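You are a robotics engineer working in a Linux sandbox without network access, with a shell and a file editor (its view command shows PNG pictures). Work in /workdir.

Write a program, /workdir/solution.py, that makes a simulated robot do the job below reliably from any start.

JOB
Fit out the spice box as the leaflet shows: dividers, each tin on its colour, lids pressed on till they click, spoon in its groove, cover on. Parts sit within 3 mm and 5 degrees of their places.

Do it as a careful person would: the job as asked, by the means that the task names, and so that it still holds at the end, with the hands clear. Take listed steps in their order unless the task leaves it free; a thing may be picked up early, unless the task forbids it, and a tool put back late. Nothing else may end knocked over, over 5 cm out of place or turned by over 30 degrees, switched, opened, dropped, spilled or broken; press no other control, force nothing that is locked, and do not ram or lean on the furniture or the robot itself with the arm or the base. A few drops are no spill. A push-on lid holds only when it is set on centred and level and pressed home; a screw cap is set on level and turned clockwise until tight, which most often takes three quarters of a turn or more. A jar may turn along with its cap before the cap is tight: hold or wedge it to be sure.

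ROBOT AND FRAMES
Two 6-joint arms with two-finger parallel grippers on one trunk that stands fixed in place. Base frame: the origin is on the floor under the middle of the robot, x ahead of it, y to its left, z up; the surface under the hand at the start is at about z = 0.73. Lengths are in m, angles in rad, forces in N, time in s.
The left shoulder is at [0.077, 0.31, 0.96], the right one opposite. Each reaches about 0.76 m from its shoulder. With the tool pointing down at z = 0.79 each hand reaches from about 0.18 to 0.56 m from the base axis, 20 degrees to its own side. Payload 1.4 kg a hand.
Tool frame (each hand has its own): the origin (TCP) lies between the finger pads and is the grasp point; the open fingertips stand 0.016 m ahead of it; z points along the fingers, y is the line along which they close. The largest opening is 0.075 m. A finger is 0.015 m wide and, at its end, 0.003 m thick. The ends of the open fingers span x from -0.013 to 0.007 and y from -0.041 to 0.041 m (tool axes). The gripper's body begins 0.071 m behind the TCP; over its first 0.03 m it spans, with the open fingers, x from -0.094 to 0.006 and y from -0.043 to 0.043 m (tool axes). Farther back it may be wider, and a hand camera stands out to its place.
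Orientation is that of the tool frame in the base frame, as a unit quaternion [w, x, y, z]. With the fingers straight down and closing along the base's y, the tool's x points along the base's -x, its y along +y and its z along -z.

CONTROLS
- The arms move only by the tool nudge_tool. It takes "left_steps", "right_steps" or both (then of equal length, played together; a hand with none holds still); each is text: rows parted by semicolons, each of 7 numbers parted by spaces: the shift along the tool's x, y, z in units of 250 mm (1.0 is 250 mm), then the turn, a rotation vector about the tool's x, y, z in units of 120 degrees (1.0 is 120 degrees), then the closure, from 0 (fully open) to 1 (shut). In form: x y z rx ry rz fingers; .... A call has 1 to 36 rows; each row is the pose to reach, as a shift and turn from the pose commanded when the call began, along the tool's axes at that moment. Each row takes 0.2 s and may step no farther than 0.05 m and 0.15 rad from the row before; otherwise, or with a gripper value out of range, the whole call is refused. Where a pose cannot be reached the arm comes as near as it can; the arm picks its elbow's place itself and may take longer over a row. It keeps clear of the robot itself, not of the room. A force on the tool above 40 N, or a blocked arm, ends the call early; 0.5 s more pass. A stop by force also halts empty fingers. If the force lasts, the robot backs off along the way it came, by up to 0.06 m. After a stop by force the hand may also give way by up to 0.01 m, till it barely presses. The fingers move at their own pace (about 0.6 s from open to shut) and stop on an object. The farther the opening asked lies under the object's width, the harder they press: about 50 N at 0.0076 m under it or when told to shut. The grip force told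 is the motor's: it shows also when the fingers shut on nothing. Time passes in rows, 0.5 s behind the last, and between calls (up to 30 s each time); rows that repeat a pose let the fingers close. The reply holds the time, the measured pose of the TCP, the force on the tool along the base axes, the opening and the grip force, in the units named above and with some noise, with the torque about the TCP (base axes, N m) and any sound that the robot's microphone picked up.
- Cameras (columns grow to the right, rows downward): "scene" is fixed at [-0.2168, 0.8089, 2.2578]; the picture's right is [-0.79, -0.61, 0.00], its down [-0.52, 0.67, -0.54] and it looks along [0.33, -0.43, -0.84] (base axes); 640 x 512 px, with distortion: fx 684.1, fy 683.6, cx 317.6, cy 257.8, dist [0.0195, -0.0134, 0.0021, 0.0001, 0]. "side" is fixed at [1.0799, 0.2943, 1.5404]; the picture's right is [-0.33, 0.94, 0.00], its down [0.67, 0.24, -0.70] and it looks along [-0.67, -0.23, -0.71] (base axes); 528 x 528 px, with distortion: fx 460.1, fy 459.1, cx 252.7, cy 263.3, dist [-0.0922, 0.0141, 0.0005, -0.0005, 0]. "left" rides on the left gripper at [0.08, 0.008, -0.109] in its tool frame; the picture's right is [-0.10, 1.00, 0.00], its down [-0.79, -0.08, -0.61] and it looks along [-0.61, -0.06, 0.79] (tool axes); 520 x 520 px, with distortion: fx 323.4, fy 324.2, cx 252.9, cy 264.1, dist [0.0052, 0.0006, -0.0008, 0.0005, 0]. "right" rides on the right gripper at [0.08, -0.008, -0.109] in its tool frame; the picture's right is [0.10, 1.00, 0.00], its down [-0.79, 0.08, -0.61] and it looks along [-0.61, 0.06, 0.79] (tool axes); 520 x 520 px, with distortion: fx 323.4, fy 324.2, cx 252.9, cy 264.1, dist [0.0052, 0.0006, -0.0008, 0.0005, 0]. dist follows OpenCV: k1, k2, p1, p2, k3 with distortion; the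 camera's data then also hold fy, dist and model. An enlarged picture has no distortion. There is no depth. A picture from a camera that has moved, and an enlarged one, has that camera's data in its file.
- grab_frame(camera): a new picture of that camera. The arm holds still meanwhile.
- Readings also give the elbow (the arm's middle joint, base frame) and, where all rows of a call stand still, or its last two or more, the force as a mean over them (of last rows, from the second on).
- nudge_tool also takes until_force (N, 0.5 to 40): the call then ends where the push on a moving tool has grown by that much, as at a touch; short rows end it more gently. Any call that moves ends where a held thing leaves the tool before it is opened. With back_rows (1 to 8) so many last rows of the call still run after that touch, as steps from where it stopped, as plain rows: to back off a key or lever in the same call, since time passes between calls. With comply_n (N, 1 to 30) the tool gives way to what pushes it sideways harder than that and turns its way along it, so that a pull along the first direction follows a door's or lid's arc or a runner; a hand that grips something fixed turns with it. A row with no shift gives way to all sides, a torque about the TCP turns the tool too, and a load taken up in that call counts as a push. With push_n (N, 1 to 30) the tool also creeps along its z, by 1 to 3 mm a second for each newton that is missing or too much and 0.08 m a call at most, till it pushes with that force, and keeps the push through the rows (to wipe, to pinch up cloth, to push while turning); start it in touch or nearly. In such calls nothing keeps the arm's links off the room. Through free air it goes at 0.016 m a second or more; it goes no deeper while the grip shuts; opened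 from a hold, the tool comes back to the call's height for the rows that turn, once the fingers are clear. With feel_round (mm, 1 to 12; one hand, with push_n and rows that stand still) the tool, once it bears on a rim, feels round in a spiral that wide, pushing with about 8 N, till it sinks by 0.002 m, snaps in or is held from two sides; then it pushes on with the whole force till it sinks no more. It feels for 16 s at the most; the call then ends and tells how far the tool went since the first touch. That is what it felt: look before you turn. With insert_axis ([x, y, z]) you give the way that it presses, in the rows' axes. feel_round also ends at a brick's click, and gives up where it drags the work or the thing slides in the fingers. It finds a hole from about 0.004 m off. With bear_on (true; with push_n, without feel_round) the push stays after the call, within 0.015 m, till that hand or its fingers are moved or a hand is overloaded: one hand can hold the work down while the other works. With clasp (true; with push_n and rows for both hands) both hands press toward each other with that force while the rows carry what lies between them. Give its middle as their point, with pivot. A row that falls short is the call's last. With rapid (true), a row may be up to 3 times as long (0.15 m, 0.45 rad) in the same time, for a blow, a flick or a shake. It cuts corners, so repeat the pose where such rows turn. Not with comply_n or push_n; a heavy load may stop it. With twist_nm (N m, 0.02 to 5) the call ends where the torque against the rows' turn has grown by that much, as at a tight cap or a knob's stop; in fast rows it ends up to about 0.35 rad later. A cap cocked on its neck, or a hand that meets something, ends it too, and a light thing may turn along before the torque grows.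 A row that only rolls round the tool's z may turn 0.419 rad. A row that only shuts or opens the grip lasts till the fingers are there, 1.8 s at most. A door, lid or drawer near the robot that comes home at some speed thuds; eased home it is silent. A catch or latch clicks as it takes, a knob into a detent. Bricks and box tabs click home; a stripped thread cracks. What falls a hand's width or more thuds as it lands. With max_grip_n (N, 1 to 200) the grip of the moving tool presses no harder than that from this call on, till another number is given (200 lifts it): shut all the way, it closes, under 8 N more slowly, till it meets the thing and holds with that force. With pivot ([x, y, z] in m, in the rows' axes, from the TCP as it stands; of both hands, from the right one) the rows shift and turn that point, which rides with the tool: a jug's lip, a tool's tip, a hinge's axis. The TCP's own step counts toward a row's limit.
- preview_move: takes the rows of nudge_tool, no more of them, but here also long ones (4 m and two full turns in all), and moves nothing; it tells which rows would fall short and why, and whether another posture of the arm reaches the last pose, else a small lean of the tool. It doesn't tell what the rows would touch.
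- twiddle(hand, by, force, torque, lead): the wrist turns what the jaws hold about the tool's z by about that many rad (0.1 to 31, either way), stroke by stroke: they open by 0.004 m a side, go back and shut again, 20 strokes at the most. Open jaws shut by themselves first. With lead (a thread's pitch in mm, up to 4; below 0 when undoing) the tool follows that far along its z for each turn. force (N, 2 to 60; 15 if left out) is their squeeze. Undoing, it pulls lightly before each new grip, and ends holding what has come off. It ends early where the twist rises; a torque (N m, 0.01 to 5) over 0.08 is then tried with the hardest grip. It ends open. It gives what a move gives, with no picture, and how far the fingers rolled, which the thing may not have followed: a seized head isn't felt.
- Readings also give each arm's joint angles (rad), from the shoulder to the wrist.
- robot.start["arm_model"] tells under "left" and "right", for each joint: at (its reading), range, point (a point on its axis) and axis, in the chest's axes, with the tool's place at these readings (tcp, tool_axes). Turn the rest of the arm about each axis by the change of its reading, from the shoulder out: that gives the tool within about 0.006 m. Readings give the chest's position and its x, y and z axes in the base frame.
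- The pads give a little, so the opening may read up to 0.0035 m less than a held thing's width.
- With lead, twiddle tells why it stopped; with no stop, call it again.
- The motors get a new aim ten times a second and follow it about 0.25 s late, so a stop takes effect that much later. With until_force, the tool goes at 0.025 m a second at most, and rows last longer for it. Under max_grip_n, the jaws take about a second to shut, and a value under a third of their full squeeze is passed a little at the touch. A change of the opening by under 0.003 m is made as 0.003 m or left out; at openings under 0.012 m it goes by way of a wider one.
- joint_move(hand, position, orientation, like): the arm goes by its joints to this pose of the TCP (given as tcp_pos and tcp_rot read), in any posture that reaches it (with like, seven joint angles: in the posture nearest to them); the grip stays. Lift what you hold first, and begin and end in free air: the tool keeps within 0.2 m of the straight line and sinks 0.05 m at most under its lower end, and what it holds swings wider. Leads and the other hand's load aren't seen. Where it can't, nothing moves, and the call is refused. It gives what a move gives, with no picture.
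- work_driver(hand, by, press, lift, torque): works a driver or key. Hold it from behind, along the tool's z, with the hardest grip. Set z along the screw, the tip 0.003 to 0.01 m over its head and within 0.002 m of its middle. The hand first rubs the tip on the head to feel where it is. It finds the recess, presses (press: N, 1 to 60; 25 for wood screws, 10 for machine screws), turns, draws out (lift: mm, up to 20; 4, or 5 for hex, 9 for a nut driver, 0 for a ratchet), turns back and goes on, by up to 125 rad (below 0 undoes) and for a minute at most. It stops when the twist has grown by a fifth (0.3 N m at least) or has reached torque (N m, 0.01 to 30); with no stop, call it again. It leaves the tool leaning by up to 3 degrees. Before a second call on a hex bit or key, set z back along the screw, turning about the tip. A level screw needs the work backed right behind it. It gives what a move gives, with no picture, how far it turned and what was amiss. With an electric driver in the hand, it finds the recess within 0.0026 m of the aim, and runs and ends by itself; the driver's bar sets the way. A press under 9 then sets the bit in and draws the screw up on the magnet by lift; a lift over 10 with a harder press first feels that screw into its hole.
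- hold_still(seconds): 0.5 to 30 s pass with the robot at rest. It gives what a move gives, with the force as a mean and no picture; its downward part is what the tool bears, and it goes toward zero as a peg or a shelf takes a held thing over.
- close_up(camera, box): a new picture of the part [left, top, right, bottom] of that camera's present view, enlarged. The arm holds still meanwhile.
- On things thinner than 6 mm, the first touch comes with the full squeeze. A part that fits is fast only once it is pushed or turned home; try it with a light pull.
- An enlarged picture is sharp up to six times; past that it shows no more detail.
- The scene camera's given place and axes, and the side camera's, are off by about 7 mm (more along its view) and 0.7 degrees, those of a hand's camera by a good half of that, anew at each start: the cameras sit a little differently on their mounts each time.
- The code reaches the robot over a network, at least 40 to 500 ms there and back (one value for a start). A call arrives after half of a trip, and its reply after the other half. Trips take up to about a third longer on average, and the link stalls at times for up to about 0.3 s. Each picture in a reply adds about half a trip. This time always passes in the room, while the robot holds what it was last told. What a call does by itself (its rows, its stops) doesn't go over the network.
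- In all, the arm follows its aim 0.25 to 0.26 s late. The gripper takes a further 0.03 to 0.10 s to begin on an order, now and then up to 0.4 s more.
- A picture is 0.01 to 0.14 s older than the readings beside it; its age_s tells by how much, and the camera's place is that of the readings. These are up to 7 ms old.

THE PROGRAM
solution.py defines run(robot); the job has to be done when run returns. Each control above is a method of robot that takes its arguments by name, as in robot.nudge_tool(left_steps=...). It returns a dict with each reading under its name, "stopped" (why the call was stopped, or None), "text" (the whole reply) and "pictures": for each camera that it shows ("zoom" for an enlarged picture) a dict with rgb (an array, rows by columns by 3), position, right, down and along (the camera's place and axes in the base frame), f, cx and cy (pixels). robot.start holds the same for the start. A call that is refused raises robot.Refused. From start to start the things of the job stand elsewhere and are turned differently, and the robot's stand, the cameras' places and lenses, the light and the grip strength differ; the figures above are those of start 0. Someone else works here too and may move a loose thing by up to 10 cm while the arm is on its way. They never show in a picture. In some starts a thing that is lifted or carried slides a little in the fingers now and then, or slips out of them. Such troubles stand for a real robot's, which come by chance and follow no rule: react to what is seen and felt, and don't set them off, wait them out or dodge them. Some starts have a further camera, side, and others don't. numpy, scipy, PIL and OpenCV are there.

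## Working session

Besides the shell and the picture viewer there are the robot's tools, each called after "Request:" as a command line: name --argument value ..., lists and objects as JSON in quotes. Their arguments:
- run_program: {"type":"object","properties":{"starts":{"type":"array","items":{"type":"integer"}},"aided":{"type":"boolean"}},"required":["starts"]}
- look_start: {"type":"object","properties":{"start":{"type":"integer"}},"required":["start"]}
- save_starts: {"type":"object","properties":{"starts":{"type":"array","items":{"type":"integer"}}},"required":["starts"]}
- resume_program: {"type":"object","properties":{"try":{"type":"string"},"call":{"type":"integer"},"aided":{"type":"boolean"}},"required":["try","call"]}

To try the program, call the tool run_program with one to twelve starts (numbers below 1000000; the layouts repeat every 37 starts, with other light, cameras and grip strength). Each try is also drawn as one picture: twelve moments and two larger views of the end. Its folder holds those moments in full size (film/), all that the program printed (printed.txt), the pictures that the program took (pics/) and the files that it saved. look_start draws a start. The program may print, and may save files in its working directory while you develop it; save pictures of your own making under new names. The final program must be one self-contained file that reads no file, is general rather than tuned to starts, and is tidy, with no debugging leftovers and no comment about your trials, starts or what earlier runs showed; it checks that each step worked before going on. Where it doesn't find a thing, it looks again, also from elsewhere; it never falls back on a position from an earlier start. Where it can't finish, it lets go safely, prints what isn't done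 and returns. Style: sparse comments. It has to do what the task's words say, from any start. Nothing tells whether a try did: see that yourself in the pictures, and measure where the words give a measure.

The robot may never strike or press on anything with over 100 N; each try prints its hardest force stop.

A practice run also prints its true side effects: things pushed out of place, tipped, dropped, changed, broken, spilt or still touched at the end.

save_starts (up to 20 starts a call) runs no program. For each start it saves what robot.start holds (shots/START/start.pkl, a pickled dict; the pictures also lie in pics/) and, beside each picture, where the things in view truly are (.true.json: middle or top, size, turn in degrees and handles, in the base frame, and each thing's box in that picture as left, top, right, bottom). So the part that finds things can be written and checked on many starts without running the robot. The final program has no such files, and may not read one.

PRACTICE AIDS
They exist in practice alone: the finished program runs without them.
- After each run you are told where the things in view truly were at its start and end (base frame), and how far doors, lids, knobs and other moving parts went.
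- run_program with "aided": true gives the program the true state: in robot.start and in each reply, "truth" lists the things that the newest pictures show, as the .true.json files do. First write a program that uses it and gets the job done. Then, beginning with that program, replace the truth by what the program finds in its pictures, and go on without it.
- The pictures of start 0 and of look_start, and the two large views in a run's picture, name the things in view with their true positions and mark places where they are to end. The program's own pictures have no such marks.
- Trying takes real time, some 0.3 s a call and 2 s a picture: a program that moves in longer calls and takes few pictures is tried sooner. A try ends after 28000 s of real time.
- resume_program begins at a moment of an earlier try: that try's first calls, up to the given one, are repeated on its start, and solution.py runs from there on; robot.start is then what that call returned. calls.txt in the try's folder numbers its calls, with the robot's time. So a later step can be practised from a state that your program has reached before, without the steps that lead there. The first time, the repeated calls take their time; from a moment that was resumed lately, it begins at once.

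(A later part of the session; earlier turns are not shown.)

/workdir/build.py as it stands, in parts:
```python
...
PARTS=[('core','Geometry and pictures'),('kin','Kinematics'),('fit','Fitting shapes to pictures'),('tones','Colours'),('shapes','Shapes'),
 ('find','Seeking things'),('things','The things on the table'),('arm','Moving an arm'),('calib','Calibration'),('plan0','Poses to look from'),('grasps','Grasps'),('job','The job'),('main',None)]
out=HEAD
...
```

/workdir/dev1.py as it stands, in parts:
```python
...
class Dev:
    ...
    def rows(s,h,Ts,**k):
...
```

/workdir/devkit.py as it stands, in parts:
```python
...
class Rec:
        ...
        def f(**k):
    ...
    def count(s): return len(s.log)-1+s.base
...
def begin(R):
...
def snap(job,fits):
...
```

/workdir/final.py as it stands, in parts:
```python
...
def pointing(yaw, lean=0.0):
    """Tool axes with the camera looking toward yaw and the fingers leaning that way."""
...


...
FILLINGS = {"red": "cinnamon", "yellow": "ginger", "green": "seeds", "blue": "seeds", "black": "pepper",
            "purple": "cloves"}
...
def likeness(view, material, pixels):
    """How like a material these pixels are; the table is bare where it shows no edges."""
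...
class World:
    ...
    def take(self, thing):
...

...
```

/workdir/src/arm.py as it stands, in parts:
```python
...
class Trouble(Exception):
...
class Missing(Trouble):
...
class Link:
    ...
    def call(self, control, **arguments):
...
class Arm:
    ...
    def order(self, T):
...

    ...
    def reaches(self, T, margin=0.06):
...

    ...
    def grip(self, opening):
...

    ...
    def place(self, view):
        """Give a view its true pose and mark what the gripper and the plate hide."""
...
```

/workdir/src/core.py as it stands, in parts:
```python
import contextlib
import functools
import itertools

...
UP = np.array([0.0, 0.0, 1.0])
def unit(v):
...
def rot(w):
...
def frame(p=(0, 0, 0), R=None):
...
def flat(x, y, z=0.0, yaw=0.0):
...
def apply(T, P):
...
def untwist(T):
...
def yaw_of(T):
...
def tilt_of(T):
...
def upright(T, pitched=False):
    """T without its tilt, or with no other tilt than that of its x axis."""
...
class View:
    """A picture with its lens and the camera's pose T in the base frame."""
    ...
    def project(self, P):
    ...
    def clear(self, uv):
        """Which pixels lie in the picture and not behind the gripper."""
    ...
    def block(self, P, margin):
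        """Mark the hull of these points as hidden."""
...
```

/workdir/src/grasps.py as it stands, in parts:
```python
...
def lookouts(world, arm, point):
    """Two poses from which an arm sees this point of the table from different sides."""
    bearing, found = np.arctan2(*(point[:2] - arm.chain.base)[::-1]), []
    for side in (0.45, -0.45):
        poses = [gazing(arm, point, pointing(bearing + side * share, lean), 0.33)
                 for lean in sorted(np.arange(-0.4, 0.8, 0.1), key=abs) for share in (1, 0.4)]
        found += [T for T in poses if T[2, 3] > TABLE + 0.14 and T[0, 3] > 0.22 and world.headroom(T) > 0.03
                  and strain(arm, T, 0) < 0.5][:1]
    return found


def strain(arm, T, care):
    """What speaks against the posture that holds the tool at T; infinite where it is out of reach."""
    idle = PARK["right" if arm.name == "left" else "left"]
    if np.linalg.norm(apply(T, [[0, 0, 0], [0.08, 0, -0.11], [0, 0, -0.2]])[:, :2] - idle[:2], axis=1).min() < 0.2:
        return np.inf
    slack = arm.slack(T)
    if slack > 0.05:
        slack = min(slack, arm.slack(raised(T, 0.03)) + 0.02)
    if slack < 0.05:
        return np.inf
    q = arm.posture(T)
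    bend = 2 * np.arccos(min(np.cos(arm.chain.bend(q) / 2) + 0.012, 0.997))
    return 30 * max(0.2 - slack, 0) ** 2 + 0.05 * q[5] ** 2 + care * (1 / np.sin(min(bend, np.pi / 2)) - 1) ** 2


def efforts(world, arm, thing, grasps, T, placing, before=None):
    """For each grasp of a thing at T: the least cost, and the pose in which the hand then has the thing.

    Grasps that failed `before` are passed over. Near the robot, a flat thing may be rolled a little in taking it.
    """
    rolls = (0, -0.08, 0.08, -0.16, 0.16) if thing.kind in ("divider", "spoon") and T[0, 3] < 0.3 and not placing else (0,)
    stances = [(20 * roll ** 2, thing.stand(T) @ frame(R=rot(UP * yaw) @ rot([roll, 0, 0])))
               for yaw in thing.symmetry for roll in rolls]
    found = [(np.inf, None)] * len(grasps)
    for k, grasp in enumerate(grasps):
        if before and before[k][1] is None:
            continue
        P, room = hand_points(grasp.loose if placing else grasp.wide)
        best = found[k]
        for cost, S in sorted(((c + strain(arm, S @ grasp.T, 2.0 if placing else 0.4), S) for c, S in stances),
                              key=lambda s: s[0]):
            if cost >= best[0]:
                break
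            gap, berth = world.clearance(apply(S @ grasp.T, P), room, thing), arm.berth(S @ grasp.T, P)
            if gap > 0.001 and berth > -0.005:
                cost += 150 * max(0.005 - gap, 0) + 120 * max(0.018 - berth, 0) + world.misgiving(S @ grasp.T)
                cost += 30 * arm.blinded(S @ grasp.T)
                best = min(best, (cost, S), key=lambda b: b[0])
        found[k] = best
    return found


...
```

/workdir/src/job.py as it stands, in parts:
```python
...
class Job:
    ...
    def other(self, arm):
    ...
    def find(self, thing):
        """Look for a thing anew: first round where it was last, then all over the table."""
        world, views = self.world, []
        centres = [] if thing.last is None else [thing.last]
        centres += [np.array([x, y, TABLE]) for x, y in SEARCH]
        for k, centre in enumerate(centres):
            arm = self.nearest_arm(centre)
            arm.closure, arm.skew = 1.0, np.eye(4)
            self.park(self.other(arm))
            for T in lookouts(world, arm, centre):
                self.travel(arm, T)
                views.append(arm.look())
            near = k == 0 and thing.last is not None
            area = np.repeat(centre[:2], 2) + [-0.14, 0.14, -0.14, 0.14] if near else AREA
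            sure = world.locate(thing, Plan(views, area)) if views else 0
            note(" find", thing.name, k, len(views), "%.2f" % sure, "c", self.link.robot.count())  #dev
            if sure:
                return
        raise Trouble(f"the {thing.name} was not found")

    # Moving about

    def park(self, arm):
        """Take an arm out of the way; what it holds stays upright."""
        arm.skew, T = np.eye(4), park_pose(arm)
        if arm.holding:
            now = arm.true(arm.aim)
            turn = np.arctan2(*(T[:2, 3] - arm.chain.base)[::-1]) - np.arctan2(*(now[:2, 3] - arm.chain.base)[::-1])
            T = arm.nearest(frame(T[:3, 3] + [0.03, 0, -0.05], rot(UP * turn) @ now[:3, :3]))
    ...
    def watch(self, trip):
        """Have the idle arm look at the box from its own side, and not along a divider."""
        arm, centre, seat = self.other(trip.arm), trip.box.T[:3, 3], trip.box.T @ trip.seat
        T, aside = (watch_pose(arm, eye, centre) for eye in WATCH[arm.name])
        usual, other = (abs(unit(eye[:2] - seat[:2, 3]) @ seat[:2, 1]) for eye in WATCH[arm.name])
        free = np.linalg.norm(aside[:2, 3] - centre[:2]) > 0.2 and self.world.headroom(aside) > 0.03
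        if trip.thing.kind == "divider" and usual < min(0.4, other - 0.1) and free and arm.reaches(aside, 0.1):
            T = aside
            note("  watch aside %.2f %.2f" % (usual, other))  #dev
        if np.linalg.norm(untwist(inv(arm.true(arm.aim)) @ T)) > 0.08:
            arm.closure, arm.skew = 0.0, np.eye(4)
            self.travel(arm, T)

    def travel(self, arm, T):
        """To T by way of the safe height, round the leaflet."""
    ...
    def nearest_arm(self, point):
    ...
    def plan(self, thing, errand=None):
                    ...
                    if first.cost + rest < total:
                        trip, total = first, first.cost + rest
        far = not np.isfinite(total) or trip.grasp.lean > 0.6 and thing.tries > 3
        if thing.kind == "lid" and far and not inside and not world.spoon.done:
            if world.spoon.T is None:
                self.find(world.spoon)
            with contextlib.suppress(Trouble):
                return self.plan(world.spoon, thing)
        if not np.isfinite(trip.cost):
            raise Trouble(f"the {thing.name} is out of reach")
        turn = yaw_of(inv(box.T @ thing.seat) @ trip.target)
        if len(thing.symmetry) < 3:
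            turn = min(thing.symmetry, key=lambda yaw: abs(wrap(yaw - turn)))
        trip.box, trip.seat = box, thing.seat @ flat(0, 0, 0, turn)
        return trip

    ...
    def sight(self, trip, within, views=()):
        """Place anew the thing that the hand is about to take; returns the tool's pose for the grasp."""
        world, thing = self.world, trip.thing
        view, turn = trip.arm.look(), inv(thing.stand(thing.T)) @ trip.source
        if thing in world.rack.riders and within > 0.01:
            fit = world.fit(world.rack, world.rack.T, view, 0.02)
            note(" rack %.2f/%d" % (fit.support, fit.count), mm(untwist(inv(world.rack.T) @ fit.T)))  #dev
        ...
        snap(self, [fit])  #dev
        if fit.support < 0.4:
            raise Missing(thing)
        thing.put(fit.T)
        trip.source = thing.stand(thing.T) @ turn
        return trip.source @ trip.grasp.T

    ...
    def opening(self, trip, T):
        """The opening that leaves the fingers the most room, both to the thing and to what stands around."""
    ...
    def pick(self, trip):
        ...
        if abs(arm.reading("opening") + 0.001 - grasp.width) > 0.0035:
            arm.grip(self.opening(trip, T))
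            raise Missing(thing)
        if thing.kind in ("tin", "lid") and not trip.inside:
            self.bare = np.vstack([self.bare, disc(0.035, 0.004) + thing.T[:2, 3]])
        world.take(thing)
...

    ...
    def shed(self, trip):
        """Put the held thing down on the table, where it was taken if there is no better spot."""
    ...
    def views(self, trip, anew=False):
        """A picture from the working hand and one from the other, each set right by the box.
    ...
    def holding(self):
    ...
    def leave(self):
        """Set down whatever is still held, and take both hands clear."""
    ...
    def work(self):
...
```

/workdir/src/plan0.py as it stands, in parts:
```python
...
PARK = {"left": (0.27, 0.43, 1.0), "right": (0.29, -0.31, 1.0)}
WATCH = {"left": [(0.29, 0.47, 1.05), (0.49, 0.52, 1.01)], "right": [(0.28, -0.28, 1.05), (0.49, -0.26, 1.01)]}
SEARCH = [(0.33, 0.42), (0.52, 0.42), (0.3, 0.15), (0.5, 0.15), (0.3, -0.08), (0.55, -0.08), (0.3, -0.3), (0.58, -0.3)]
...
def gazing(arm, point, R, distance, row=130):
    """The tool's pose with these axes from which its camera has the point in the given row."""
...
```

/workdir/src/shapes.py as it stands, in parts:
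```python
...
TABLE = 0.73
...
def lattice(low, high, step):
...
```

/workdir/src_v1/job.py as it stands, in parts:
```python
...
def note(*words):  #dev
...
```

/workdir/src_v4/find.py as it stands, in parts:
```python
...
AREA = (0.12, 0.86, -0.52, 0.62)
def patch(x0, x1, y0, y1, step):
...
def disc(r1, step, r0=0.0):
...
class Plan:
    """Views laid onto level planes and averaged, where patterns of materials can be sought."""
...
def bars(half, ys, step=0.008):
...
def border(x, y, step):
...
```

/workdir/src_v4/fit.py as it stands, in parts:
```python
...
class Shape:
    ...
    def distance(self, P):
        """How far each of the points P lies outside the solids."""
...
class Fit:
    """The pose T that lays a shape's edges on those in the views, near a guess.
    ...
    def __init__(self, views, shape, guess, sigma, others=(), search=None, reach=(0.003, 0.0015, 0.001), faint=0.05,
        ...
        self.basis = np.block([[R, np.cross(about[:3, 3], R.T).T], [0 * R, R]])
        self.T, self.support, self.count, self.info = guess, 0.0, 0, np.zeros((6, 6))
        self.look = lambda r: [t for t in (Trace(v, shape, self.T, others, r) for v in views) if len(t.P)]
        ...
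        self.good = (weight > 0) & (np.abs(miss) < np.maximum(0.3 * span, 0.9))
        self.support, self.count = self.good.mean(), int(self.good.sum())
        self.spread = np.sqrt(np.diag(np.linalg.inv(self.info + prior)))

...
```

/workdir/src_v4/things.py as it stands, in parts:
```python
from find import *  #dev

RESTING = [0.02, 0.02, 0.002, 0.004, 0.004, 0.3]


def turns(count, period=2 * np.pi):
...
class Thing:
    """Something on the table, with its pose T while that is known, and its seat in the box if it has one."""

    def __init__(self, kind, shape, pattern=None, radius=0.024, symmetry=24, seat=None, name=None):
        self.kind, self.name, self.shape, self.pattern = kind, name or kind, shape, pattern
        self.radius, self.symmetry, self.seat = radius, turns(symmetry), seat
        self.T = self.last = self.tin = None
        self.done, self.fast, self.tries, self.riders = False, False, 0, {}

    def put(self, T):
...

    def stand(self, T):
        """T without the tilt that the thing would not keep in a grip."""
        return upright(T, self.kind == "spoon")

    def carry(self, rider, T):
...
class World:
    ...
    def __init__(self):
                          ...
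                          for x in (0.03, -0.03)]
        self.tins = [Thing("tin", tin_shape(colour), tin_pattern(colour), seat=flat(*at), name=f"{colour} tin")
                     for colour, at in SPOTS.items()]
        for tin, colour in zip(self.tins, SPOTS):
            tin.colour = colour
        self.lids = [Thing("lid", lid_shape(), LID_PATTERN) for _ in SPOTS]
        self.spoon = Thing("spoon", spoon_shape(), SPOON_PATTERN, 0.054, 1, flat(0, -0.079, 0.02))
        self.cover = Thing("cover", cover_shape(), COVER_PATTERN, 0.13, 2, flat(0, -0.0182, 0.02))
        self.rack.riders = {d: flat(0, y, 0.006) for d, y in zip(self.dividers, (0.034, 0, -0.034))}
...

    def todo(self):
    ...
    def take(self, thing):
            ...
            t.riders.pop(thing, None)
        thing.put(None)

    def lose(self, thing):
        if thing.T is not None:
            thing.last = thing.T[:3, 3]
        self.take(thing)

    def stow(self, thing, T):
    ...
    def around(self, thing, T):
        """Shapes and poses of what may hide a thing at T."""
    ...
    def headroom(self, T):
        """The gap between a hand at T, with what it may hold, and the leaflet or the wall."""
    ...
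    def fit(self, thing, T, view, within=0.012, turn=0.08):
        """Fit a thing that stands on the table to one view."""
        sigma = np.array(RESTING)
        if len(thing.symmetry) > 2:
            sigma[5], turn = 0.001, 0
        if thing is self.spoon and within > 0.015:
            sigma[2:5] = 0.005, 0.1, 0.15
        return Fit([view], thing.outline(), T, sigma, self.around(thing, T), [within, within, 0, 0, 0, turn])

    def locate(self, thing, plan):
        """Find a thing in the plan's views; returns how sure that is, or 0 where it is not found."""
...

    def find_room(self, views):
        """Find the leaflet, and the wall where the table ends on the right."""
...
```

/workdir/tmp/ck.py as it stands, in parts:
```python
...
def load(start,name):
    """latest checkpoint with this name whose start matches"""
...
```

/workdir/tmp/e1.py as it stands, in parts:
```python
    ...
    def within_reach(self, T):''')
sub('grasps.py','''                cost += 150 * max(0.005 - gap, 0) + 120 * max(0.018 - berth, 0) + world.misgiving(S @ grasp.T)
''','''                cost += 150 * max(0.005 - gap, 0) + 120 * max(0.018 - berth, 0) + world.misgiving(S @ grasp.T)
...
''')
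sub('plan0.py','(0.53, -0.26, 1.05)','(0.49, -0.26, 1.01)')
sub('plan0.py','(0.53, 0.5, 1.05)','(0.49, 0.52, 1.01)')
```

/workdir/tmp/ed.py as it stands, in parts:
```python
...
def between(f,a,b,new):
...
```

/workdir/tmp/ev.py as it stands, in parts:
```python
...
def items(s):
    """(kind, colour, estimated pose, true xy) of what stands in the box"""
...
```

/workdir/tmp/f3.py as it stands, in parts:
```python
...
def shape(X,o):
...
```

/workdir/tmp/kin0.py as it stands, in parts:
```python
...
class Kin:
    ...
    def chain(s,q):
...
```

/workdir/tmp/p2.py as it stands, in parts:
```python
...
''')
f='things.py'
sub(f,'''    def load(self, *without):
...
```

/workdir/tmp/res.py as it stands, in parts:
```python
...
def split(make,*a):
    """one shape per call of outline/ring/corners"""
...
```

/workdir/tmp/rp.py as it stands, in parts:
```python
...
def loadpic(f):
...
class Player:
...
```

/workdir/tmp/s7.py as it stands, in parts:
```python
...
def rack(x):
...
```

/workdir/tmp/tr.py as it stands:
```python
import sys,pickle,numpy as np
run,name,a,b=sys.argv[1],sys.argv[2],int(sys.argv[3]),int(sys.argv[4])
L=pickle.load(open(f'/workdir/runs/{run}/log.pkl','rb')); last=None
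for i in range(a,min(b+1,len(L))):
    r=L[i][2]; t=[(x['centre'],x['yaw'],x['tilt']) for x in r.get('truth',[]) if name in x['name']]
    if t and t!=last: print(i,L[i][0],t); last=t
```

```bash
cd /workdir; cat > src/hunt.py <<'E'
from find import *  #dev


def level(material, points, z, weight, side=1):
    return material, np.insert(points, 2, z, 1), np.tile(side * UP, (len(points), 1)), weight


def band(material, r, heights, weight):
    a = np.linspace(0, 2 * np.pi, 10, endpoint=False)
    out = np.tile(np.column_stack([np.cos(a), np.sin(a), 0 * a]), (len(heights), 1))
    return material, r * out + np.outer(np.repeat(heights, len(a)), UP), out, weight


class Skin:
    """A thing's look from any side, as groups of points with their material, normals and weight.

    Its heart is a point that shows one of its materials from everywhere; it may lie tipped by up to `tumble`.
    """

    def __init__(self, heart, tumble, *groups):
        self.heart, self.tumble, self.groups = np.array(heart), tumble, groups
        self.materials = {group[0] for group in groups if not group[0].startswith("not ")}


def tin_skin(colour):
    return Skin((0, 0, 0.021), 1.7, band(colour, 0.0237, (0.011, 0.019, 0.028), 0.5),
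                level(FILLINGS[colour], disc(0.012, 0.008), 0.035, 0.25),
                band("not " + colour, 0.023, (0.002, 0.038), 0.15), band("not " + colour, 0.034, (0.019,), 0.1))


LID_SKIN = Skin((0, 0, 0.008), 1.2, level("steel", disc(0.021, 0.007, 0.013), 0.008, 0.45),
                level("knob", disc(0.003, 0.003), 0.023, 0.15), band("knob", 0.006, (0.018,), 0.15),
                level("not steel", disc(0.034, 0.0085, 0.03), 0.004, 0.25))
SPOON_SKIN = Skin((0.038, 0, 0.005), 0.8, level("steel", patch(-0.05, 0.02, 0, 0, 0.007), 0.003, 0.35),
                  level("steel", disc(0.007, 0.007) + [0.038, 0], 0.005, 0.3),
                  level("not steel", bars(0.032, (-0.01, 0.01), 0.016) - [0.018, 0], 0.003, 0.25),
                  level("not steel", np.array([[-0.06, 0], [0.06, 0], [0.038, 0.016], [0.038, -0.016]]), 0.004, 0.1))
COVER_SKIN = Skin((0, 0, 0.068), 0.8, level("brown", border(0.094, 0.082, 0.04), 0.05, 0.35),
                  level("brass", disc(0.006, 0.006), 0.072, 0.2), level("brown", disc(0.024, 0.016, 0.02), 0.05, 0.15),
                  level("not brown", border(0.108, 0.096, 0.04), 0.05, 0.3))


class Hunt:
    """The search for a thing that may lie anyhow, by the colours that its skin would show in the views.

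    What lies in the hull of one of the sets of points `known` tells nothing.
    """

    def __init__(self, skin, views, known):
        self.skin, self.rng, self.maps = skin, np.random.default_rng(0), []
        for view in views:
            maps = {m: likeness(view, m, slice(None)).reshape(view.h, view.w) for m in skin.materials}
            maps.update({"not " + m: 1 - like for m, like in maps.items()})
            maps["any"] = cv2.blur(np.max([maps[m] for m in skin.materials], 0), (7, 7))
            view = copy.copy(view)
            view.blocked = view.blocked.copy()
            for P in known:
                view.block(P, 0.004)
            self.maps.append((view, maps))

    def look(self, material, P, N=None):
        """For each row of points: how like the material they are where they show, and how much of them shows."""
        like = seen = 0
        for view, maps in self.maps:
            uv = view.project(P)
            u, v = (np.clip(uv[..., k] + 0.5, 0, view.w - 1).astype(int) for k in (0, 1))
            shows = view.clear(uv) * (1 if N is None else np.clip(np.sum(N * unit(view.T[:3, 3] - P), -1) - 0.2, 0, 1))
            like, seen = like + np.mean(shows * maps[material][v, u], -1), seen + np.mean(shows, -1)
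        return (like + 0.3 * 0.08) / (seen + 0.08), seen

    def scores(self, hearts, R):
        score = np.ones(len(R))
        for material, P, N, weight in self.skin.groups:
            P = hearts[:, None] + (P - self.skin.heart) @ R.transpose(0, 2, 1)
            score *= (self.look(material, P, N @ R.transpose(0, 2, 1))[0] + 0.03) ** weight
            if material in self.skin.materials:
                score *= P[..., 2].min(1) > TABLE - 0.006
        return score

    def turns(self, spread):
        return Rotation.from_rotvec(self.rng.normal(size=spread.shape) * spread).as_matrix()

    def seek(self, places, count=6):
        """The likeliest poses with the heart near one of these places, each with its score."""
        like, seen = self.look("any", places[:, None])
        places = places[np.argsort(-like * np.minimum(seen, 2))[:300]]
        found = []
        for tipped in self.skin.tumble * np.array([0.05, 0.2, 0.4, 0.8]):
            hearts = np.repeat(places, 40, 0) + self.rng.uniform(-0.003, 0.003, (40 * len(places), 3))
            R = self.turns(np.tile([0.7 * tipped, 0.7 * tipped, 0], (len(hearts), 1)))
            R = R @ self.turns(np.tile([0, 0, 9.0], (len(hearts), 1)))
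            best = np.argsort(-self.scores(hearts, R) * (R[:, 2, 2] > np.cos(self.skin.tumble)))[:15]
            found.append((hearts[best], R[best]))
        hearts, R = (np.concatenate(c) for c in zip(*found))
        for size in 0.8 ** np.arange(9):
            spread = np.tile(np.outer(np.linspace(0, size, 50), np.ones(3)), (len(R), 1))
            tried = np.repeat(hearts, 50, 0) + self.rng.normal(size=spread.shape) * 0.005 * spread
            turned = np.repeat(R, 50, 0) @ self.turns(0.2 * spread)
            scores = self.scores(tried, turned).reshape(-1, 50)
            best = scores.argmax(1) + 50 * np.arange(len(R))
            hearts, R, scores = tried[best], turned[best], scores.max(1)
        chosen = []
        for k in np.argsort(-scores):
            if all(np.linalg.norm(hearts[k] - hearts[j]) > 0.012 or R[k, :, 2] @ R[j, :, 2] < 0.95 for j in chosen):
                chosen.append(k)
        return [(scores[k], frame(hearts[k] - R[k] @ self.skin.heart, R[k])) for k in chosen[:count]]
E
cat > tmp/e2.py <<'E'
from tmp.ed import *
sub('plan0.py','(0.49, 0.52, 1.01)','(0.21, 0.3, 1.05)')
sub('job.py','arm.reaches(aside, 0.1)','arm.reaches(aside, 0.05)')
sub('core.py','import contextlib\n','import contextlib\nimport copy\n')
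sub('things.py','from find import *  #dev','from hunt import *  #dev')
sub('things.py','RESTING = [0.02, 0.02, 0.002, 0.004, 0.004, 0.3]\n','RESTING = [0.02, 0.02, 0.002, 0.004, 0.004, 0.3]\nFALLEN = [0.01, 0.01, 0.01, 0.15, 0.15, 0.15]\n')
sub('things.py','''    """Something on the table, with its pose T while that is known, and its seat in the box if it has one."""

    def __init__(self, kind, shape, pattern=None, radius=0.024, symmetry=24, seat=None, name=None):
        self.kind, self.name, self.shape, self.pattern = kind, name or kind, shape, pattern
''','''    """Something on the table, with its pose T while that is known, and its seat in the box if it has one.

    It is astray while it lies tipped or on top of something.
    """

    def __init__(self, kind, shape, pattern=None, radius=0.024, symmetry=24, seat=None, name=None, skin=None):
        self.kind, self.name, self.shape, self.pattern, self.skin = kind, name or kind, shape, pattern, skin
''')
sub('things.py','self.done, self.fast, self.tries, self.riders = False, False, 0, {}','self.done, self.fast, self.astray, self.tries, self.riders = False, False, False, 0, {}')
sub('things.py','''        return upright(T, self.kind == "spoon")''','''        return T if self.astray and self.kind in ("tin", "lid", "cover") else upright(T, self.kind == "spoon")''')
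sub('things.py','''seat=flat(*at), name=f"{colour} tin")
''','''seat=flat(*at), name=f"{colour} tin",
                           skin=tin_skin(colour))
''')
sub('things.py','LID_PATTERN) for _','LID_PATTERN, skin=LID_SKIN) for _')
sub('things.py','flat(0, -0.079, 0.02))','flat(0, -0.079, 0.02), skin=SPOON_SKIN)')
sub('things.py','flat(0, -0.0182, 0.02))','flat(0, -0.0182, 0.02), skin=COVER_SKIN)')
sub('things.py','''        thing.put(None)

    def lose(self, thing):
        if thing.T is not None:
            thing.last = thing.T[:3, 3]
''','''        thing.put(None)
        thing.astray = False

    def lose(self, thing):
        if thing.T is not None:
            thing.last = thing.T
''')
sub('things.py','''        sigma = np.array(RESTING)
        if len(thing.symmetry) > 2:
            sigma[5], turn = 0.001, 0
''','''        sigma = np.array(FALLEN if thing.astray else RESTING)
        if len(thing.symmetry) > 2:
            sigma[5], turn = 0.001, 0
''')
sub('things.py','''[within, within, 0, 0, 0, turn])''','''[within, within, within / 2 * thing.astray, 0, 0, turn])''')
sub('things.py','''    def find_room(self, views):''','''    def hunt(self, thing, views, centre):
        """Find a thing that may have fallen near this point; returns how sure that is, or 0 where it is not found."""
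        others, guesses = self.others(thing), [] if thing.T is None else [(0.5, thing.T)]
        if thing.last is not None and thing.last[2, 3] < TABLE + 0.06:
            guesses.append((0.5, thing.last))
        if thing.skin:
            places = lattice(np.r_[centre[:2] - 0.15, TABLE + 0.005], np.r_[centre[:2] + 0.15, TABLE + 0.125], 0.008)
            alike = [apply(t.T, t.shape.rows[:, 0]) for t in others if t.kind == "lid" and "steel" in thing.skin.materials]
            guesses += Hunt(thing.skin, views, alike).seek(places[self.distance(places, others) > 0.001])
        sure, sigma = 0.0, np.r_[FALLEN[:5], FALLEN[5] if len(thing.symmetry) < 3 else 0.001]
        for score, T in guesses:
            scene = self.around(thing, T)
            T = Fit(views, thing.shape, T, sigma, scene, [0.004, 0.004, 0.006, 0.1, 0.1, 0], (0.004, 0.003, 0.002)).T
            fits = [Fit([view], thing.shape, T, sigma / 5, scene) for view in views]
            gaps = np.minimum(self.distance(P := apply(T, thing.shape.rows[:, 0]), others), P[:, 2] - TABLE)
            worth = score * np.mean([f.support * min(f.count / 25, 1) for f in fits]) * (-0.009 < gaps.min() < 0.016)
            self.tried.append((score, worth, gaps.min(), T, fits))  #dev
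            if worth > sure:
                sure, best = worth, T
        if sure < 0.2:
            return 0.0
        thing.astray = tilt_of(best) > 0.08 or best[2, 3] > TABLE + 0.006 or best[2, 2] < 0
        thing.put(best if thing.astray else flat(*best[:2, 3], TABLE, yaw_of(best)))
        return sure

    def find_room(self, views):''')
between('job.py','''        centres = [] if thing.last is None''','''    # Moving about''','''        centres = SEARCH if thing.last is None else [thing.last[:2, 3], *SEARCH]
        for k, centre in enumerate(np.insert(centres, 2, TABLE + 0.015, 1)):
            arm = self.nearest_arm(centre)
            arm.closure, arm.skew, pair = 1.0, np.eye(4), []
            self.park(self.other(arm))
            for T in lookouts(world, arm, centre):
                self.travel(arm, T)
                pair.append(arm.look())
            views += pair
            near = k == 0 and thing.last is not None
            area = np.repeat(centre[:2], 2) + [-0.14, 0.14, -0.14, 0.14] if near else AREA
            sure = world.locate(thing, Plan(views, area)) if pair and thing.pattern else 0
            world.tried, first = [], sure  #dev
            if pair and thing in world.parts and (near or sure < 0.4):
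                sure = world.hunt(thing, pair, centre) or sure * (sure > 0.3)
                self.hunted(thing, pair, centre)  #dev
            note(" find", thing.name, k, len(views), "%.2f %.2f" % (first, sure), thing.astray, "c", self.link.robot.count())  #dev
            if sure:
                return
            thing.put(None)
        raise Trouble(f"the {thing.name} was not found")

    def hunted(self, thing, views, centre):  #dev
        import pickle  #dev
        for score, worth, gap, T, fits in self.world.tried: note("   guess %.2f %.2f gap %.0f" % (score, worth, gap * 1e3), (T[:3, 3] - UP * TABLE) * 1e3, "tilt %.0f" % np.degrees(np.arccos(T[2, 2])), *["%.2f/%d" % (f.support, f.count) for f in fits])  #dev
        if self.world.tried: snap(self, max(self.world.tried, key=lambda t: t[1])[4])  #dev
        pickle.dump((self.link.robot.count(), self.world.things.index(thing), centre, thing.last, [(v.T, v.tool, v.opening, v.blocked.astype(bool)) for v in views], [t.T for t in self.world.things]), open("hunt.pkl", "ab"))  #dev

''')
between('grasps.py','''    bearing, found = np.arctan2(*(point[:2] - arm.chain.base)[::-1]), []
    for side in (0.45''','''def strain''','''    bearing, found = np.arctan2(*(point[:2] - arm.chain.base)[::-1]), []
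    for yaw, lean, roll in itertools.product((0, 0.5, -0.5, 1, -1), np.arange(-0.45, 0.8, 0.15), (0, 0.3, -0.3)):
        T = gazing(arm, point, pointing(bearing + yaw, lean) @ rot([roll, 0, 0]), 0.32)
        eye = apply(T, arm.mount[:3, 3])
        if T[2, 3] > TABLE + 0.14 and min(T[0, 3], eye[0]) > 0.21 and world.headroom(T) > 0.03:
            found.append((strain(arm, T, 0) + 10 * np.sum((eye - point)[:2] ** 2) + 0.1 * yaw ** 2, eye, T))
    pairs = list(itertools.combinations([f for f in found if f[0] < 1.5], 2))
    pair = min(pairs, key=lambda p: p[0][0] + p[1][0] + 8 * max(0.2 - np.linalg.norm(p[0][1] - p[1][1]), 0), default=())
    return [T for _, _, T in pair]


''')
sub('grasps.py','''    stances = [(20 * roll ** 2, thing.stand(T) @ frame(R=rot(UP * yaw) @ rot([roll, 0, 0])))
               for yaw in thing.symmetry for roll in rolls]
''','''    stances = [thing.stand(T) @ frame(R=rot(UP * yaw) @ rot([roll, 0, 0])) for yaw in thing.symmetry for roll in rolls]
''')
sub('grasps.py','''        for cost, S in sorted(((c + strain(arm, S @ grasp.T, 2.0 if placing else 0.4), S) for c, S in stances),
                              key=lambda s: s[0]):
''','''        costs = [20 * (S @ grasp.T)[2, 1] ** 2 + strain(arm, S @ grasp.T, 2.0 if placing else 0.4) for S in stances]
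        for cost, S in sorted(zip(costs, stances), key=lambda s: s[0]):
''')
sub('job.py','''        if fit.support < 0.4:
            raise Missing(thing)
        thing.put(fit.T)
''','''        if fit.support > (0.3 if thing.kind == "divider" else 0.4):
            thing.put(fit.T)
        elif within > 0.01 or len(fit.traces and fit.good) > 25:
            raise Missing(world.rack if thing in world.rack.riders else thing)
''')
sub('job.py','len(fit.traces and fit.good) > 25','fit.sought > 25')
sub('fit.py','self.T, self.support, self.count, self.info = guess, 0.0, 0, np.zeros((6, 6))','self.T, self.support, self.count, self.sought, self.info = guess, 0.0, 0, 0, np.zeros((6, 6))')
sub('fit.py','self.support, self.count = self.good.mean(), int(self.good.sum())','self.support, self.count, self.sought = self.good.mean(), int(self.good.sum()), len(self.good)')
sub('job.py','''        if not np.isfinite(trip.cost):
            raise Trouble(f"the {thing.name} is out of reach")
''','''        if not np.isfinite(trip.cost):
            world.lose(world.rack if thing in world.rack.riders else thing)
            raise Trouble(f"the {thing.name} is out of reach")
''')
sub('job.py','''        if thing.kind in ("tin", "lid") and not trip.inside:
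''','''        if thing.kind in ("tin", "lid") and not (trip.inside or thing.astray):
''')
sub('job.py','''            arm.grip(self.opening(trip, T))
            raise Missing(thing)''','''            arm.grip(self.opening(trip, T))
            raise Missing(world.rack if thing in world.rack.riders else thing)''')
E
./py tmp/e2.py; sed -i "s/('find','Seeking things'),/('find','Seeking things'),('hunt','Seeking things that have fallen'),/" build.py; grep -n "\.last\b" src/*.py | grep -v link
```

```text
src/arm.py:38:        self.robot, self.last, self.sounds, self.unsure = robot, robot.start, "", set()
src/arm.py:46:            self.last = reply
src/job.py:104:        centres = SEARCH if thing.last is None else [thing.last[:2, 3], *SEARCH]
src/job.py:113:            near = k == 0 and thing.last is not None
src/things.py:28:        self.T = self.last = self.tin = None
src/things.py:88:            thing.last = thing.T
src/things.py:189:        if thing.last is not None and thing.last[2, 3] < TABLE + 0.06:
src/things.py:190:            guesses.append((0.5, thing.last))
```

```bash
cd /workdir; cat > tmp/e3.py <<'E'
from tmp.ed import *
sub('things.py','''            guesses.append((0.5, thing.last))
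''','''            guesses += [(0.5, thing.last), (0.5, flat(*thing.last[:2, 3], TABLE + FLOOR, yaw_of(thing.last)))]
''')
sub('things.py','best[2, 3] > TABLE + 0.006 or best[2, 2] < 0','best[2, 3] > TABLE + 0.006 or best[2, 2] < 0 or not thing.skin')
sub('job.py','''        raise Trouble(f"the {thing.name} was not found")

    def hunted''','''        thing.tries += 5
        raise Trouble(f"the {thing.name} was not found")

    def hunted''')
E
./py tmp/e3.py; cat > drops.py <<'E'
import sys; sys.path.insert(0,'/workdir')
from devkit import *
from job import *
class Seq:
    def __init__(s,v): s.v=list(v)
    def __format__(s,f): return format(s.v.pop(0),f)
def inject(J,p,seed):
    rng=np.random.default_rng(seed); plain=Job.travel; had=set()
    def travel(self,arm,T):
        trip=self.trip
        if not(arm.holding and trip.thing.kind!='divider' and id(trip.thing) not in had and rng.random()<p[trip.thing.kind]): return plain(self,arm,T)
        def follow(path):
            del arm.follow
            if not 6<len(path)<34: return arm.follow(path)
            had.add(id(trip.thing)); ks=np.arange(3,len(path)-3)
            P=np.array([apply(path[k+1]@trip.held,[0,0,0]) for k in ks]); P[:,2]=TABLE+.004
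            gap=self.world.distance(P,self.world.others()); w=np.where(gap<.015,3.,1.); k=rng.choice(ks,p=w/w.sum())
            rows=[arm.order(X) for X in path[:k+2]]; rows+=[rows[-1]]*4
            op=1-(trip.grasp.width+.008)/OPEN
            text='; '.join(' '.join(f'{v:.5f}' for v in [*untwist(inv(arm.aim)@X)/ROW,op if k<=i<k+3 else 1]) for i,X in enumerate(rows[:36]))
            try: self.link.call('nudge_tool',**{arm.name+'_steps':text})
            except Trouble: return arm.follow(path)
            arm.aim=rows[:36][-1]; note('DROP',trip.thing.name,'c',self.link.robot.count()); arm.grip(0)
        arm.follow=follow
        return plain(self,arm,T)
    Job.travel=travel
@harness
def run(R):
    J=begin(R); inject(J,dict(tin=.5,lid=.45,spoon=.9,cover=.9),int(R.start['left_tcp_pos'][0]*1e4))
    while J.world.todo():
        try: J.work()
        except Trouble as t:
            print('STOPPED',t); note('STOPPED',t)
            if J.holding():
                with contextlib.suppress(Trouble): J.shed(J.trip)
            t=J.world.todo()[0]; t.done=True
            if t.kind=='tin': J.world.box.carry(t,J.world.box.T@t.seat); break
    J.leave()
    print('left:',[t.name for t in J.world.todo()])
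E
cp drops.py solution.py; cat dry.py | head -50; (time ./py dry.py 0) 2>&1 | tail -12 | cut -c1-200
```

```text
"""dry run of solution.py on a recorded survey, with a perfect arm and perfect fits: finds plain bugs"""
import sys; sys.path.insert(0,'/workdir')
from off import *; import devkit, job, fit, things, runpy, os, time
def make(run):
    A,V,T,B,G=loadcal(run); log=pickle.load(open(run+'/log.pkl','rb')); s=Stub(); s.start=log[0][2]; J=Job(s); W=J.world
    for a in J.arms: a.errors,a.mount=A[a.name].errors,A[a.name].mount
    vs=[v for v in V if v.n==0 or v.opening<.01]+[v for v in V if v.n and v.opening>.07][::2]
    W.box.put(B); W.find_room(vs); P=Plan(vs); J.bare=P.bare()
    for t in [W.cover,W.rack,*sorted(W.tins,key=lambda t:'black' in t.name),*W.lids,W.spoon]: W.locate(t,P)
    J.start0=s.start; J.link.robot=None; return J
def dry(J):
    P=loadpic('/workdir/runs/012_start0/pics/018_left.png')
    class Fake:
        Refused=KeyboardInterrupt; start=dict(J.link.last); last=dict(J.link.last,stopped=None,text=''); width=0
        def put(s,h,T):
            q=np.zeros(7); q[JOINTS]=[a for a in J.arms if a.name==h][0].chain.joints(T)
            s.last=dict(s.last,**{h+'_tcp_pos':list(T[:3,3]),h+'_tcp_rot':to_quat(T[:3,:3]),h+'_joint angles':list(q)})
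        def nudge_tool(s,**k):
            for h in('left','right'):
                if h+'_steps' in k:
                    r=np.array(k[h+'_steps'].split(';')[-1].split(),float); s.put(h,frame(s.last[h+'_tcp_pos'],from_quat(s.last[h+'_tcp_rot']))@twist(r[:6]*ROW))
                    s.last[h+'_opening']=max(.075*(1-r[6]),Fake.width); s.last["heard"]="snap"
            return s.last
        def hold_still(s,**k): return s.last
        def preview_move(s,**k): return {'text':'every row is in reach'}
        def joint_move(s,hand,position,orientation,like): s.put(hand,frame(position,from_quat(orientation))); return s.last
        def grab_frame(s,camera,**k):
            T=frame(s.last[camera+'_tcp_pos'],from_quat(s.last[camera+'_tcp_rot']))@MOUNT[camera]
            p=dict(P,position=T[:3,3],right=T[:3,0],down=T[:3,1],along=T[:3,2]); return {'pictures':{camera:p,'zoom':p}}
        close_up=grab_frame
    pick=Job.pick
    def p2(s,trip): Fake.width=trip.grasp.width-.001; return pick(s,trip)
    def fake(s,views,shape,guess,sigma,*a,**k): assert len(sigma)==6; s.T,s.support,s.count,s.spread,s.info=guess,1.,100,np.full(6,1e-4),np.eye(6)*1e8
    def beg(R): J.link.robot=R; devkit.refresh(J); Job.after=lambda *a:None; return J
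    init=Fit.__init__; Job.pick=p2; Fit.__init__=fake; devkit.checkpoint=lambda *a:None; devkit.begin=beg
    job.snap=lambda *a:None; os.chdir('/workdir/tmp'); open('notes.txt','w'); t0=time.time(); runpy.run_path('/workdir/solution.py')['run'](Fake())
    print(' '.join(l.split()[0][:3]+':'+(lambda w:w[0][0].upper()+w[1][0]+w[5])(l[max(l.find(' left '),l.find(' right ')):].split()) for l in open('notes.txt') if ' cost ' in l),'%.0fs'%(time.time()-t0))
    Job.pick=pick; Fit.__init__=init
if __name__=='__main__':
    for n in sys.argv[1:] or ['0']:
        f=f'/workdir/tmp/dry{n}.pkl'
        if not os.path.exists(f): pickle.dump(make([r for r in RUNS if r.endswith('start'+n)][0]),open(f,'wb'))
        print(n,end=' '); dry(pickle.load(open(f,'rb')))
0 STOPPED the cover could not be put in its place
left: []
lon:Lf5 sho:Lf20 sho:Lf15 red:Rr5 red:Lf25 yel:Lf20 gre:Lf20 blu:Lf15 bla:Rr5 bla:Lf10 pur:Rr5 pur:Lf10 lid:Rr5 lid:Lf5 lid:Lf15 lid:Rr10 lid:Lf25 lid:Lf30 lid:Rr25 lid:Lf20 lid:Rr40 lid:Lf20 spo:Lf0 

real	2m4.185s
user	2m3.787s
sys	0m0.468s
```

```bash
cd /workdir; grep -E "TROUBLE|find" runs/044_start{45,62,65,13}/notes.txt | grep -v "out of reach" | cut -c1-110 | head -24; cat > tmp/h1.py <<'E'
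from tmp.rp import *; from tmp.ck import at
import sys
def views_at(J,run,c,n=2):
    P=Player(glob.glob(f'/workdir/runs/{run}*')[0]); out=[]
    for i in sorted(P.pic):
        if i+P.base<=c and P.L[i][0]=='grab_frame': out.append(i)
    V=[]
    for i in out[-n:]:
        v=View(loadpic(P.pic[i])); a=J.arms[P.L[i][1]['camera']=='right']; a.skew=np.eye(4); v.arm=a; v.opening=0; a.place(v); V.append(v)
    return V,P.L[out[-1]][2].get('truth')
if __name__=='__main__':
  os.chdir('/workdir/tmp')
  for run,ck,name,c in [a.split(',') for a in sys.argv[1:]]:
    J=at(run,ck); W=J.world; th=[t for t in W.parts if t.name.startswith(name)][0]; V,tr=views_at(J,run,int(c)); W.take(th); th.last=None
    tt=[t for t in tr if name in t['name'] and 'rest' not in t['name']][0]; print(run,tt['centre'],tt['yaw'],tt['tilt']); W.tried=[]; t0=time.time()
    print(W.hunt(th,V,np.array(tt['centre'])+[.03,-.02,0]),th.astray,'%.1fs'%(time.time()-t0))
    for score, worth, gap, T, fits in W.tried: print("   guess %.2f %.2f gap %.0f" % (score, worth, gap * 1e3), apply(T,[0,0,.021 if th.kind=='tin' else .003]) * 1e3, "tilt %.0f yaw %.0f" % (np.degrees(np.arccos(T[2, 2])),np.degrees(yaw_of(T))), *["%.2f/%d" % (f.support, f.count) for f in fits])
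E
```

```text
runs/044_start45/notes.txt: find box 0 2 0.68 c 58
runs/044_start45/notes.txt:TROUBLE the left hand has lost its hold c 295
runs/044_start45/notes.txt: find blue tin 0 2 0.43 c 301
runs/044_start45/notes.txt:TROUBLE the blue tin is not where it was c 305
runs/044_start45/notes.txt: find blue tin 0 2 0.31 c 310
runs/044_start45/notes.txt:TROUBLE the blue tin is not where it was c 312
runs/044_start45/notes.txt: find blue tin 0 2 0.32 c 317
runs/044_start45/notes.txt:TROUBLE the blue tin is not where it was c 321
runs/044_start45/notes.txt: find blue tin 0 2 0.33 c 326
runs/044_start45/notes.txt:TROUBLE the blue tin is not where it was c 330
runs/044_start45/notes.txt: find blue tin 0 2 0.34 c 335
runs/044_start45/notes.txt:TROUBLE the blue tin is not where it was c 339
runs/044_start45/notes.txt: find blue tin 0 2 0.33 c 344
runs/044_start45/notes.txt:TROUBLE the blue tin is not where it was c 346
runs/044_start45/notes.txt: find blue tin 0 2 0.28 c 351
runs/044_start45/notes.txt:TROUBLE the blue tin is not where it was c 355
runs/044_start45/notes.txt: find blue tin 0 2 0.35 c 360
runs/044_start45/notes.txt:TROUBLE the blue tin is not where it was c 364
runs/044_start45/notes.txt: find blue tin 0 2 0.34 c 369
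runs/044_start45/notes.txt:TROUBLE the blue tin is not where it was c 373
runs/044_start45/notes.txt: find blue tin 0 2 0.34 c 378
runs/044_start45/notes.txt:TROUBLE the blue tin is not where it was c 380
runs/044_start45/notes.txt: find blue tin 0 2 0.30 c 385
runs/044_start45/notes.txt:TROUBLE the blue tin is not where it was c 389
```

```bash
cd /workdir; grep -hE "find" runs/044_start{62,65,13}/notes.txt | cut -c1-60 | tr '\n' ';'; ./py tmp/h1.py 044_start45,t5,blue,301 044_start45,t5,blue,310
```

```text
 find rack 0 2 0.00 c 48; find rack 1 4 0.57 c 52; find green tin 0 2 0.42 c 247; find spoon 0 2 0.00 c 611; find spoon 1 4 0.25 c 615; find rack 0 2 0.59 c 45; find yellow tin 0 0 0.00 c 166; find yellow tin 1 2 0.00 c 170; find yellow tin 2 4 0.00 c 174; find yellow tin 3 6 0.59 c 178; find yellow tin 0 0 0.00 c 183; find yellow tin 1 2 0.00 c 187; find yellow tin 2 4 0.00 c 191; find yellow tin 3 6 0.56 c 195; find green tin 0 2 0.52 c 243; find spoon 0 2 0.00 c 729; find spoon 1 4 0.25 c 733; find spoon 0 2 0.78 c 710; find lid of the purple tin 0 2 0.86 c 766; find lid of the purple tin 0 2 0.85 c 801;Traceback (most recent call last):
  File "/workdir/tmp/h1.py", line 15, in <module>
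    tt=[t for t in tr if name in t['name'] and 'rest' not in t['name']][0]; print(run,tt['centre'],tt['yaw'],tt['tilt']); W.tried=[]; t0=time.time()
       ~~~~~~~~~~~~~~~~~~~~~~~~~~~~~~~~~~~~~~~~~~~~~~~~~~~~~~~~~~~~~~~~^^^
IndexError: list index out of range
```

```bash
cd /workdir; ./py - <<'E'
import pickle
L=pickle.load(open('/workdir/runs/044_start45/log.pkl','rb'))
print([(t['name'],t['centre'],t['tilt']) for t in L[301][2]['truth']]); print({t['name'] for l in L for t in l[2].get('truth',[])})
E
sed -n '/^yellow/,/^green/p' runs/044_start65/notes.txt | cut -c1-120 | head -32; ./py tmp/tr.py 044_start65 ginger 40 200;  ./py tmp/tr.py 044_start65 turmeric 40 200
```

```text
[('spice box', [0.542, 0.115, 0.749], 0), ('long divider', [0.56, 0.117, 0.753], 0), ('short divider', [0.563, 0.087, 0.753], 0), ('short divider', [0.557, 0.147, 0.753], 0), ('cardamom tin', [0.583, 0.181, 0.761], 0), ('ginger tin', [0.591, 0.121, 0.761], 0), ('cinnamon tin', [0.596, 0.06, 0.761], 0), ('cloves tin', [0.58, -0.33, 0.751], 0), ('pepper tin', [0.406, -0.169, 0.751], 0), ('fennel tin', [0.38, 0.226, 0.754], 7), ('steel spice spoon', [0.398, 0.163, 0.74], 7), ('spice box cover', [0.617, 0.421, 0.768], 0), ('tin lid', [0.554, -0.089, 0.742], 0), ('tin lid', [0.521, -0.19, 0.742], 0), ('tin lid', [0.49, -0.279, 0.742], 0), ('tin lid', [0.631, -0.114, 0.742], 0)]
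{'spice box', 'cardamom tin', 'cloves tin', 'spice box cover', 'pepper tin', 'cinnamon tin', 'tin lid', 'long divider', 'steel spice spoon', 'ginger tin', 'short divider', 'fennel tin'}
yellow tin left final cost 0.04 lean 0 bend 1.74 1.30 t 319.2 call 160
 seen 0.53/63 -0.9 -1.0 -0.8 0.0 -0.0 0.0 z 0.8 c 163
 seen 0.23/27 1.9 -0.0 -0.1 -0.0 0.0 -0.0 z 0.7 c 165
TROUBLE the yellow tin is not where it was c 165
 find yellow tin 0 0 0.00 c 166
 find yellow tin 1 2 0.00 c 170
 find yellow tin 2 4 0.00 c 174
 find yellow tin 3 6 0.59 c 178
yellow tin left final cost 0.25 lean 5 bend 1.91 1.17 t 361.1 call 178
 seen 0.58/66 -0.1 -1.3 -0.3 -0.0 0.0 -0.0 z 0.5 c 180
 seen 0.30/35 -0.3 1.0 -0.4 0.0 0.0 0.0 z 0.1 c 182
TROUBLE the yellow tin is not where it was c 182
 find yellow tin 0 0 0.00 c 183
 find yellow tin 1 2 0.00 c 187
 find yellow tin 2 4 0.00 c 191
 find yellow tin 3 6 0.56 c 195
yellow tin left final cost 0.62 lean 5 bend 1.62 1.17 t 399.5 call 195
 seen 0.66/76 -0.2 -0.4 -0.1 0.0 0.0 0.0 z 0.9 c 197
 seen 0.45/53 0.9 -0.2 -0.1 0.0 0.0 0.0 z 0.8 c 199
 down -1.1 [0.0, 0.0, 1.7]
 trim 0 0.2 0.1 1.1 0.1
 grip 0.0454 55.0
  obs 2.6 3.1 59.9 0.7 -1.1 -0.5 | 0.61/96 0.1 0.1 1.7 -0.1 -1.0 0.1 | 0.90/893 1.2 -1.2 0.8 0.0 -0.3 -0.0 0.71/782 1.2 
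  obs -1.6 0.7 34.9 0.3 0.4 0.1 | 0.73/113 -0.1 0.1 1.7 -0.0 -0.7 0.1 | 0.69/714 0.2 -0.0 0.1 0.0 -0.0 -0.0 0.88/804 -1.
  obs 0.5 -0.2 9.0 0.1 0.4 0.1 | 0.74/106 -0.5 0.1 1.8 -0.1 -0.3 0.1 | 0.68/702 0.0 0.0 0.1 0.0 -0.0 0.0 0.89/716 -0.8 0
  obs 2.1 0.6 0.5 0.1 -0.2 0.1 | 0.66/92 -0.5 0.0 1.9 -0.2 -0.4 0.1 | 0.68/705 0.0 0.1 0.1 0.0 -0.0 -0.0 0.89/690 0.6 -0
  obs -0.8 1.7 0.1 0.1 0.1 0.1 | 0.64/87 -0.5 -0.0 1.9 -0.3 -0.3 0.1 | 0.68/700 -0.2 0.5 0.1 0.0 0.0 -0.0 0.89/701 1.0 -
  obs -1.4 -0.2 0.9 0.2 0.2 -0.2 | 0.70/94 -0.6 -0.1 1.9 -0.3 -0.2 0.1 | 0.70/723 -0.0 0.1 0.1 0.0 0.0 0.0 0.89/719 0.4 
  rests -1.5 -0.9 -0.2 -0.5 0.2 -0.3 | 0.87/180 | 0.69/725 0.0 0.0 0.1 0.0 0.0 -0.0 0.88/830 -1.4 0.2 0.8 -0.0 -0.0 0.2 
   self/others 0.86/178:0.5,-1.4 0.96/200:0.2,-0.9
green tin right relay cost 0.01 lean 0 bend 1.72 1.28 t 453.8 call 227
40 grab_frame [([0.207, 0.035, 0.751], 82.0, 0)]
200 nudge_tool [([0.207, 0.036, 0.751], 82.0, 0)]
```

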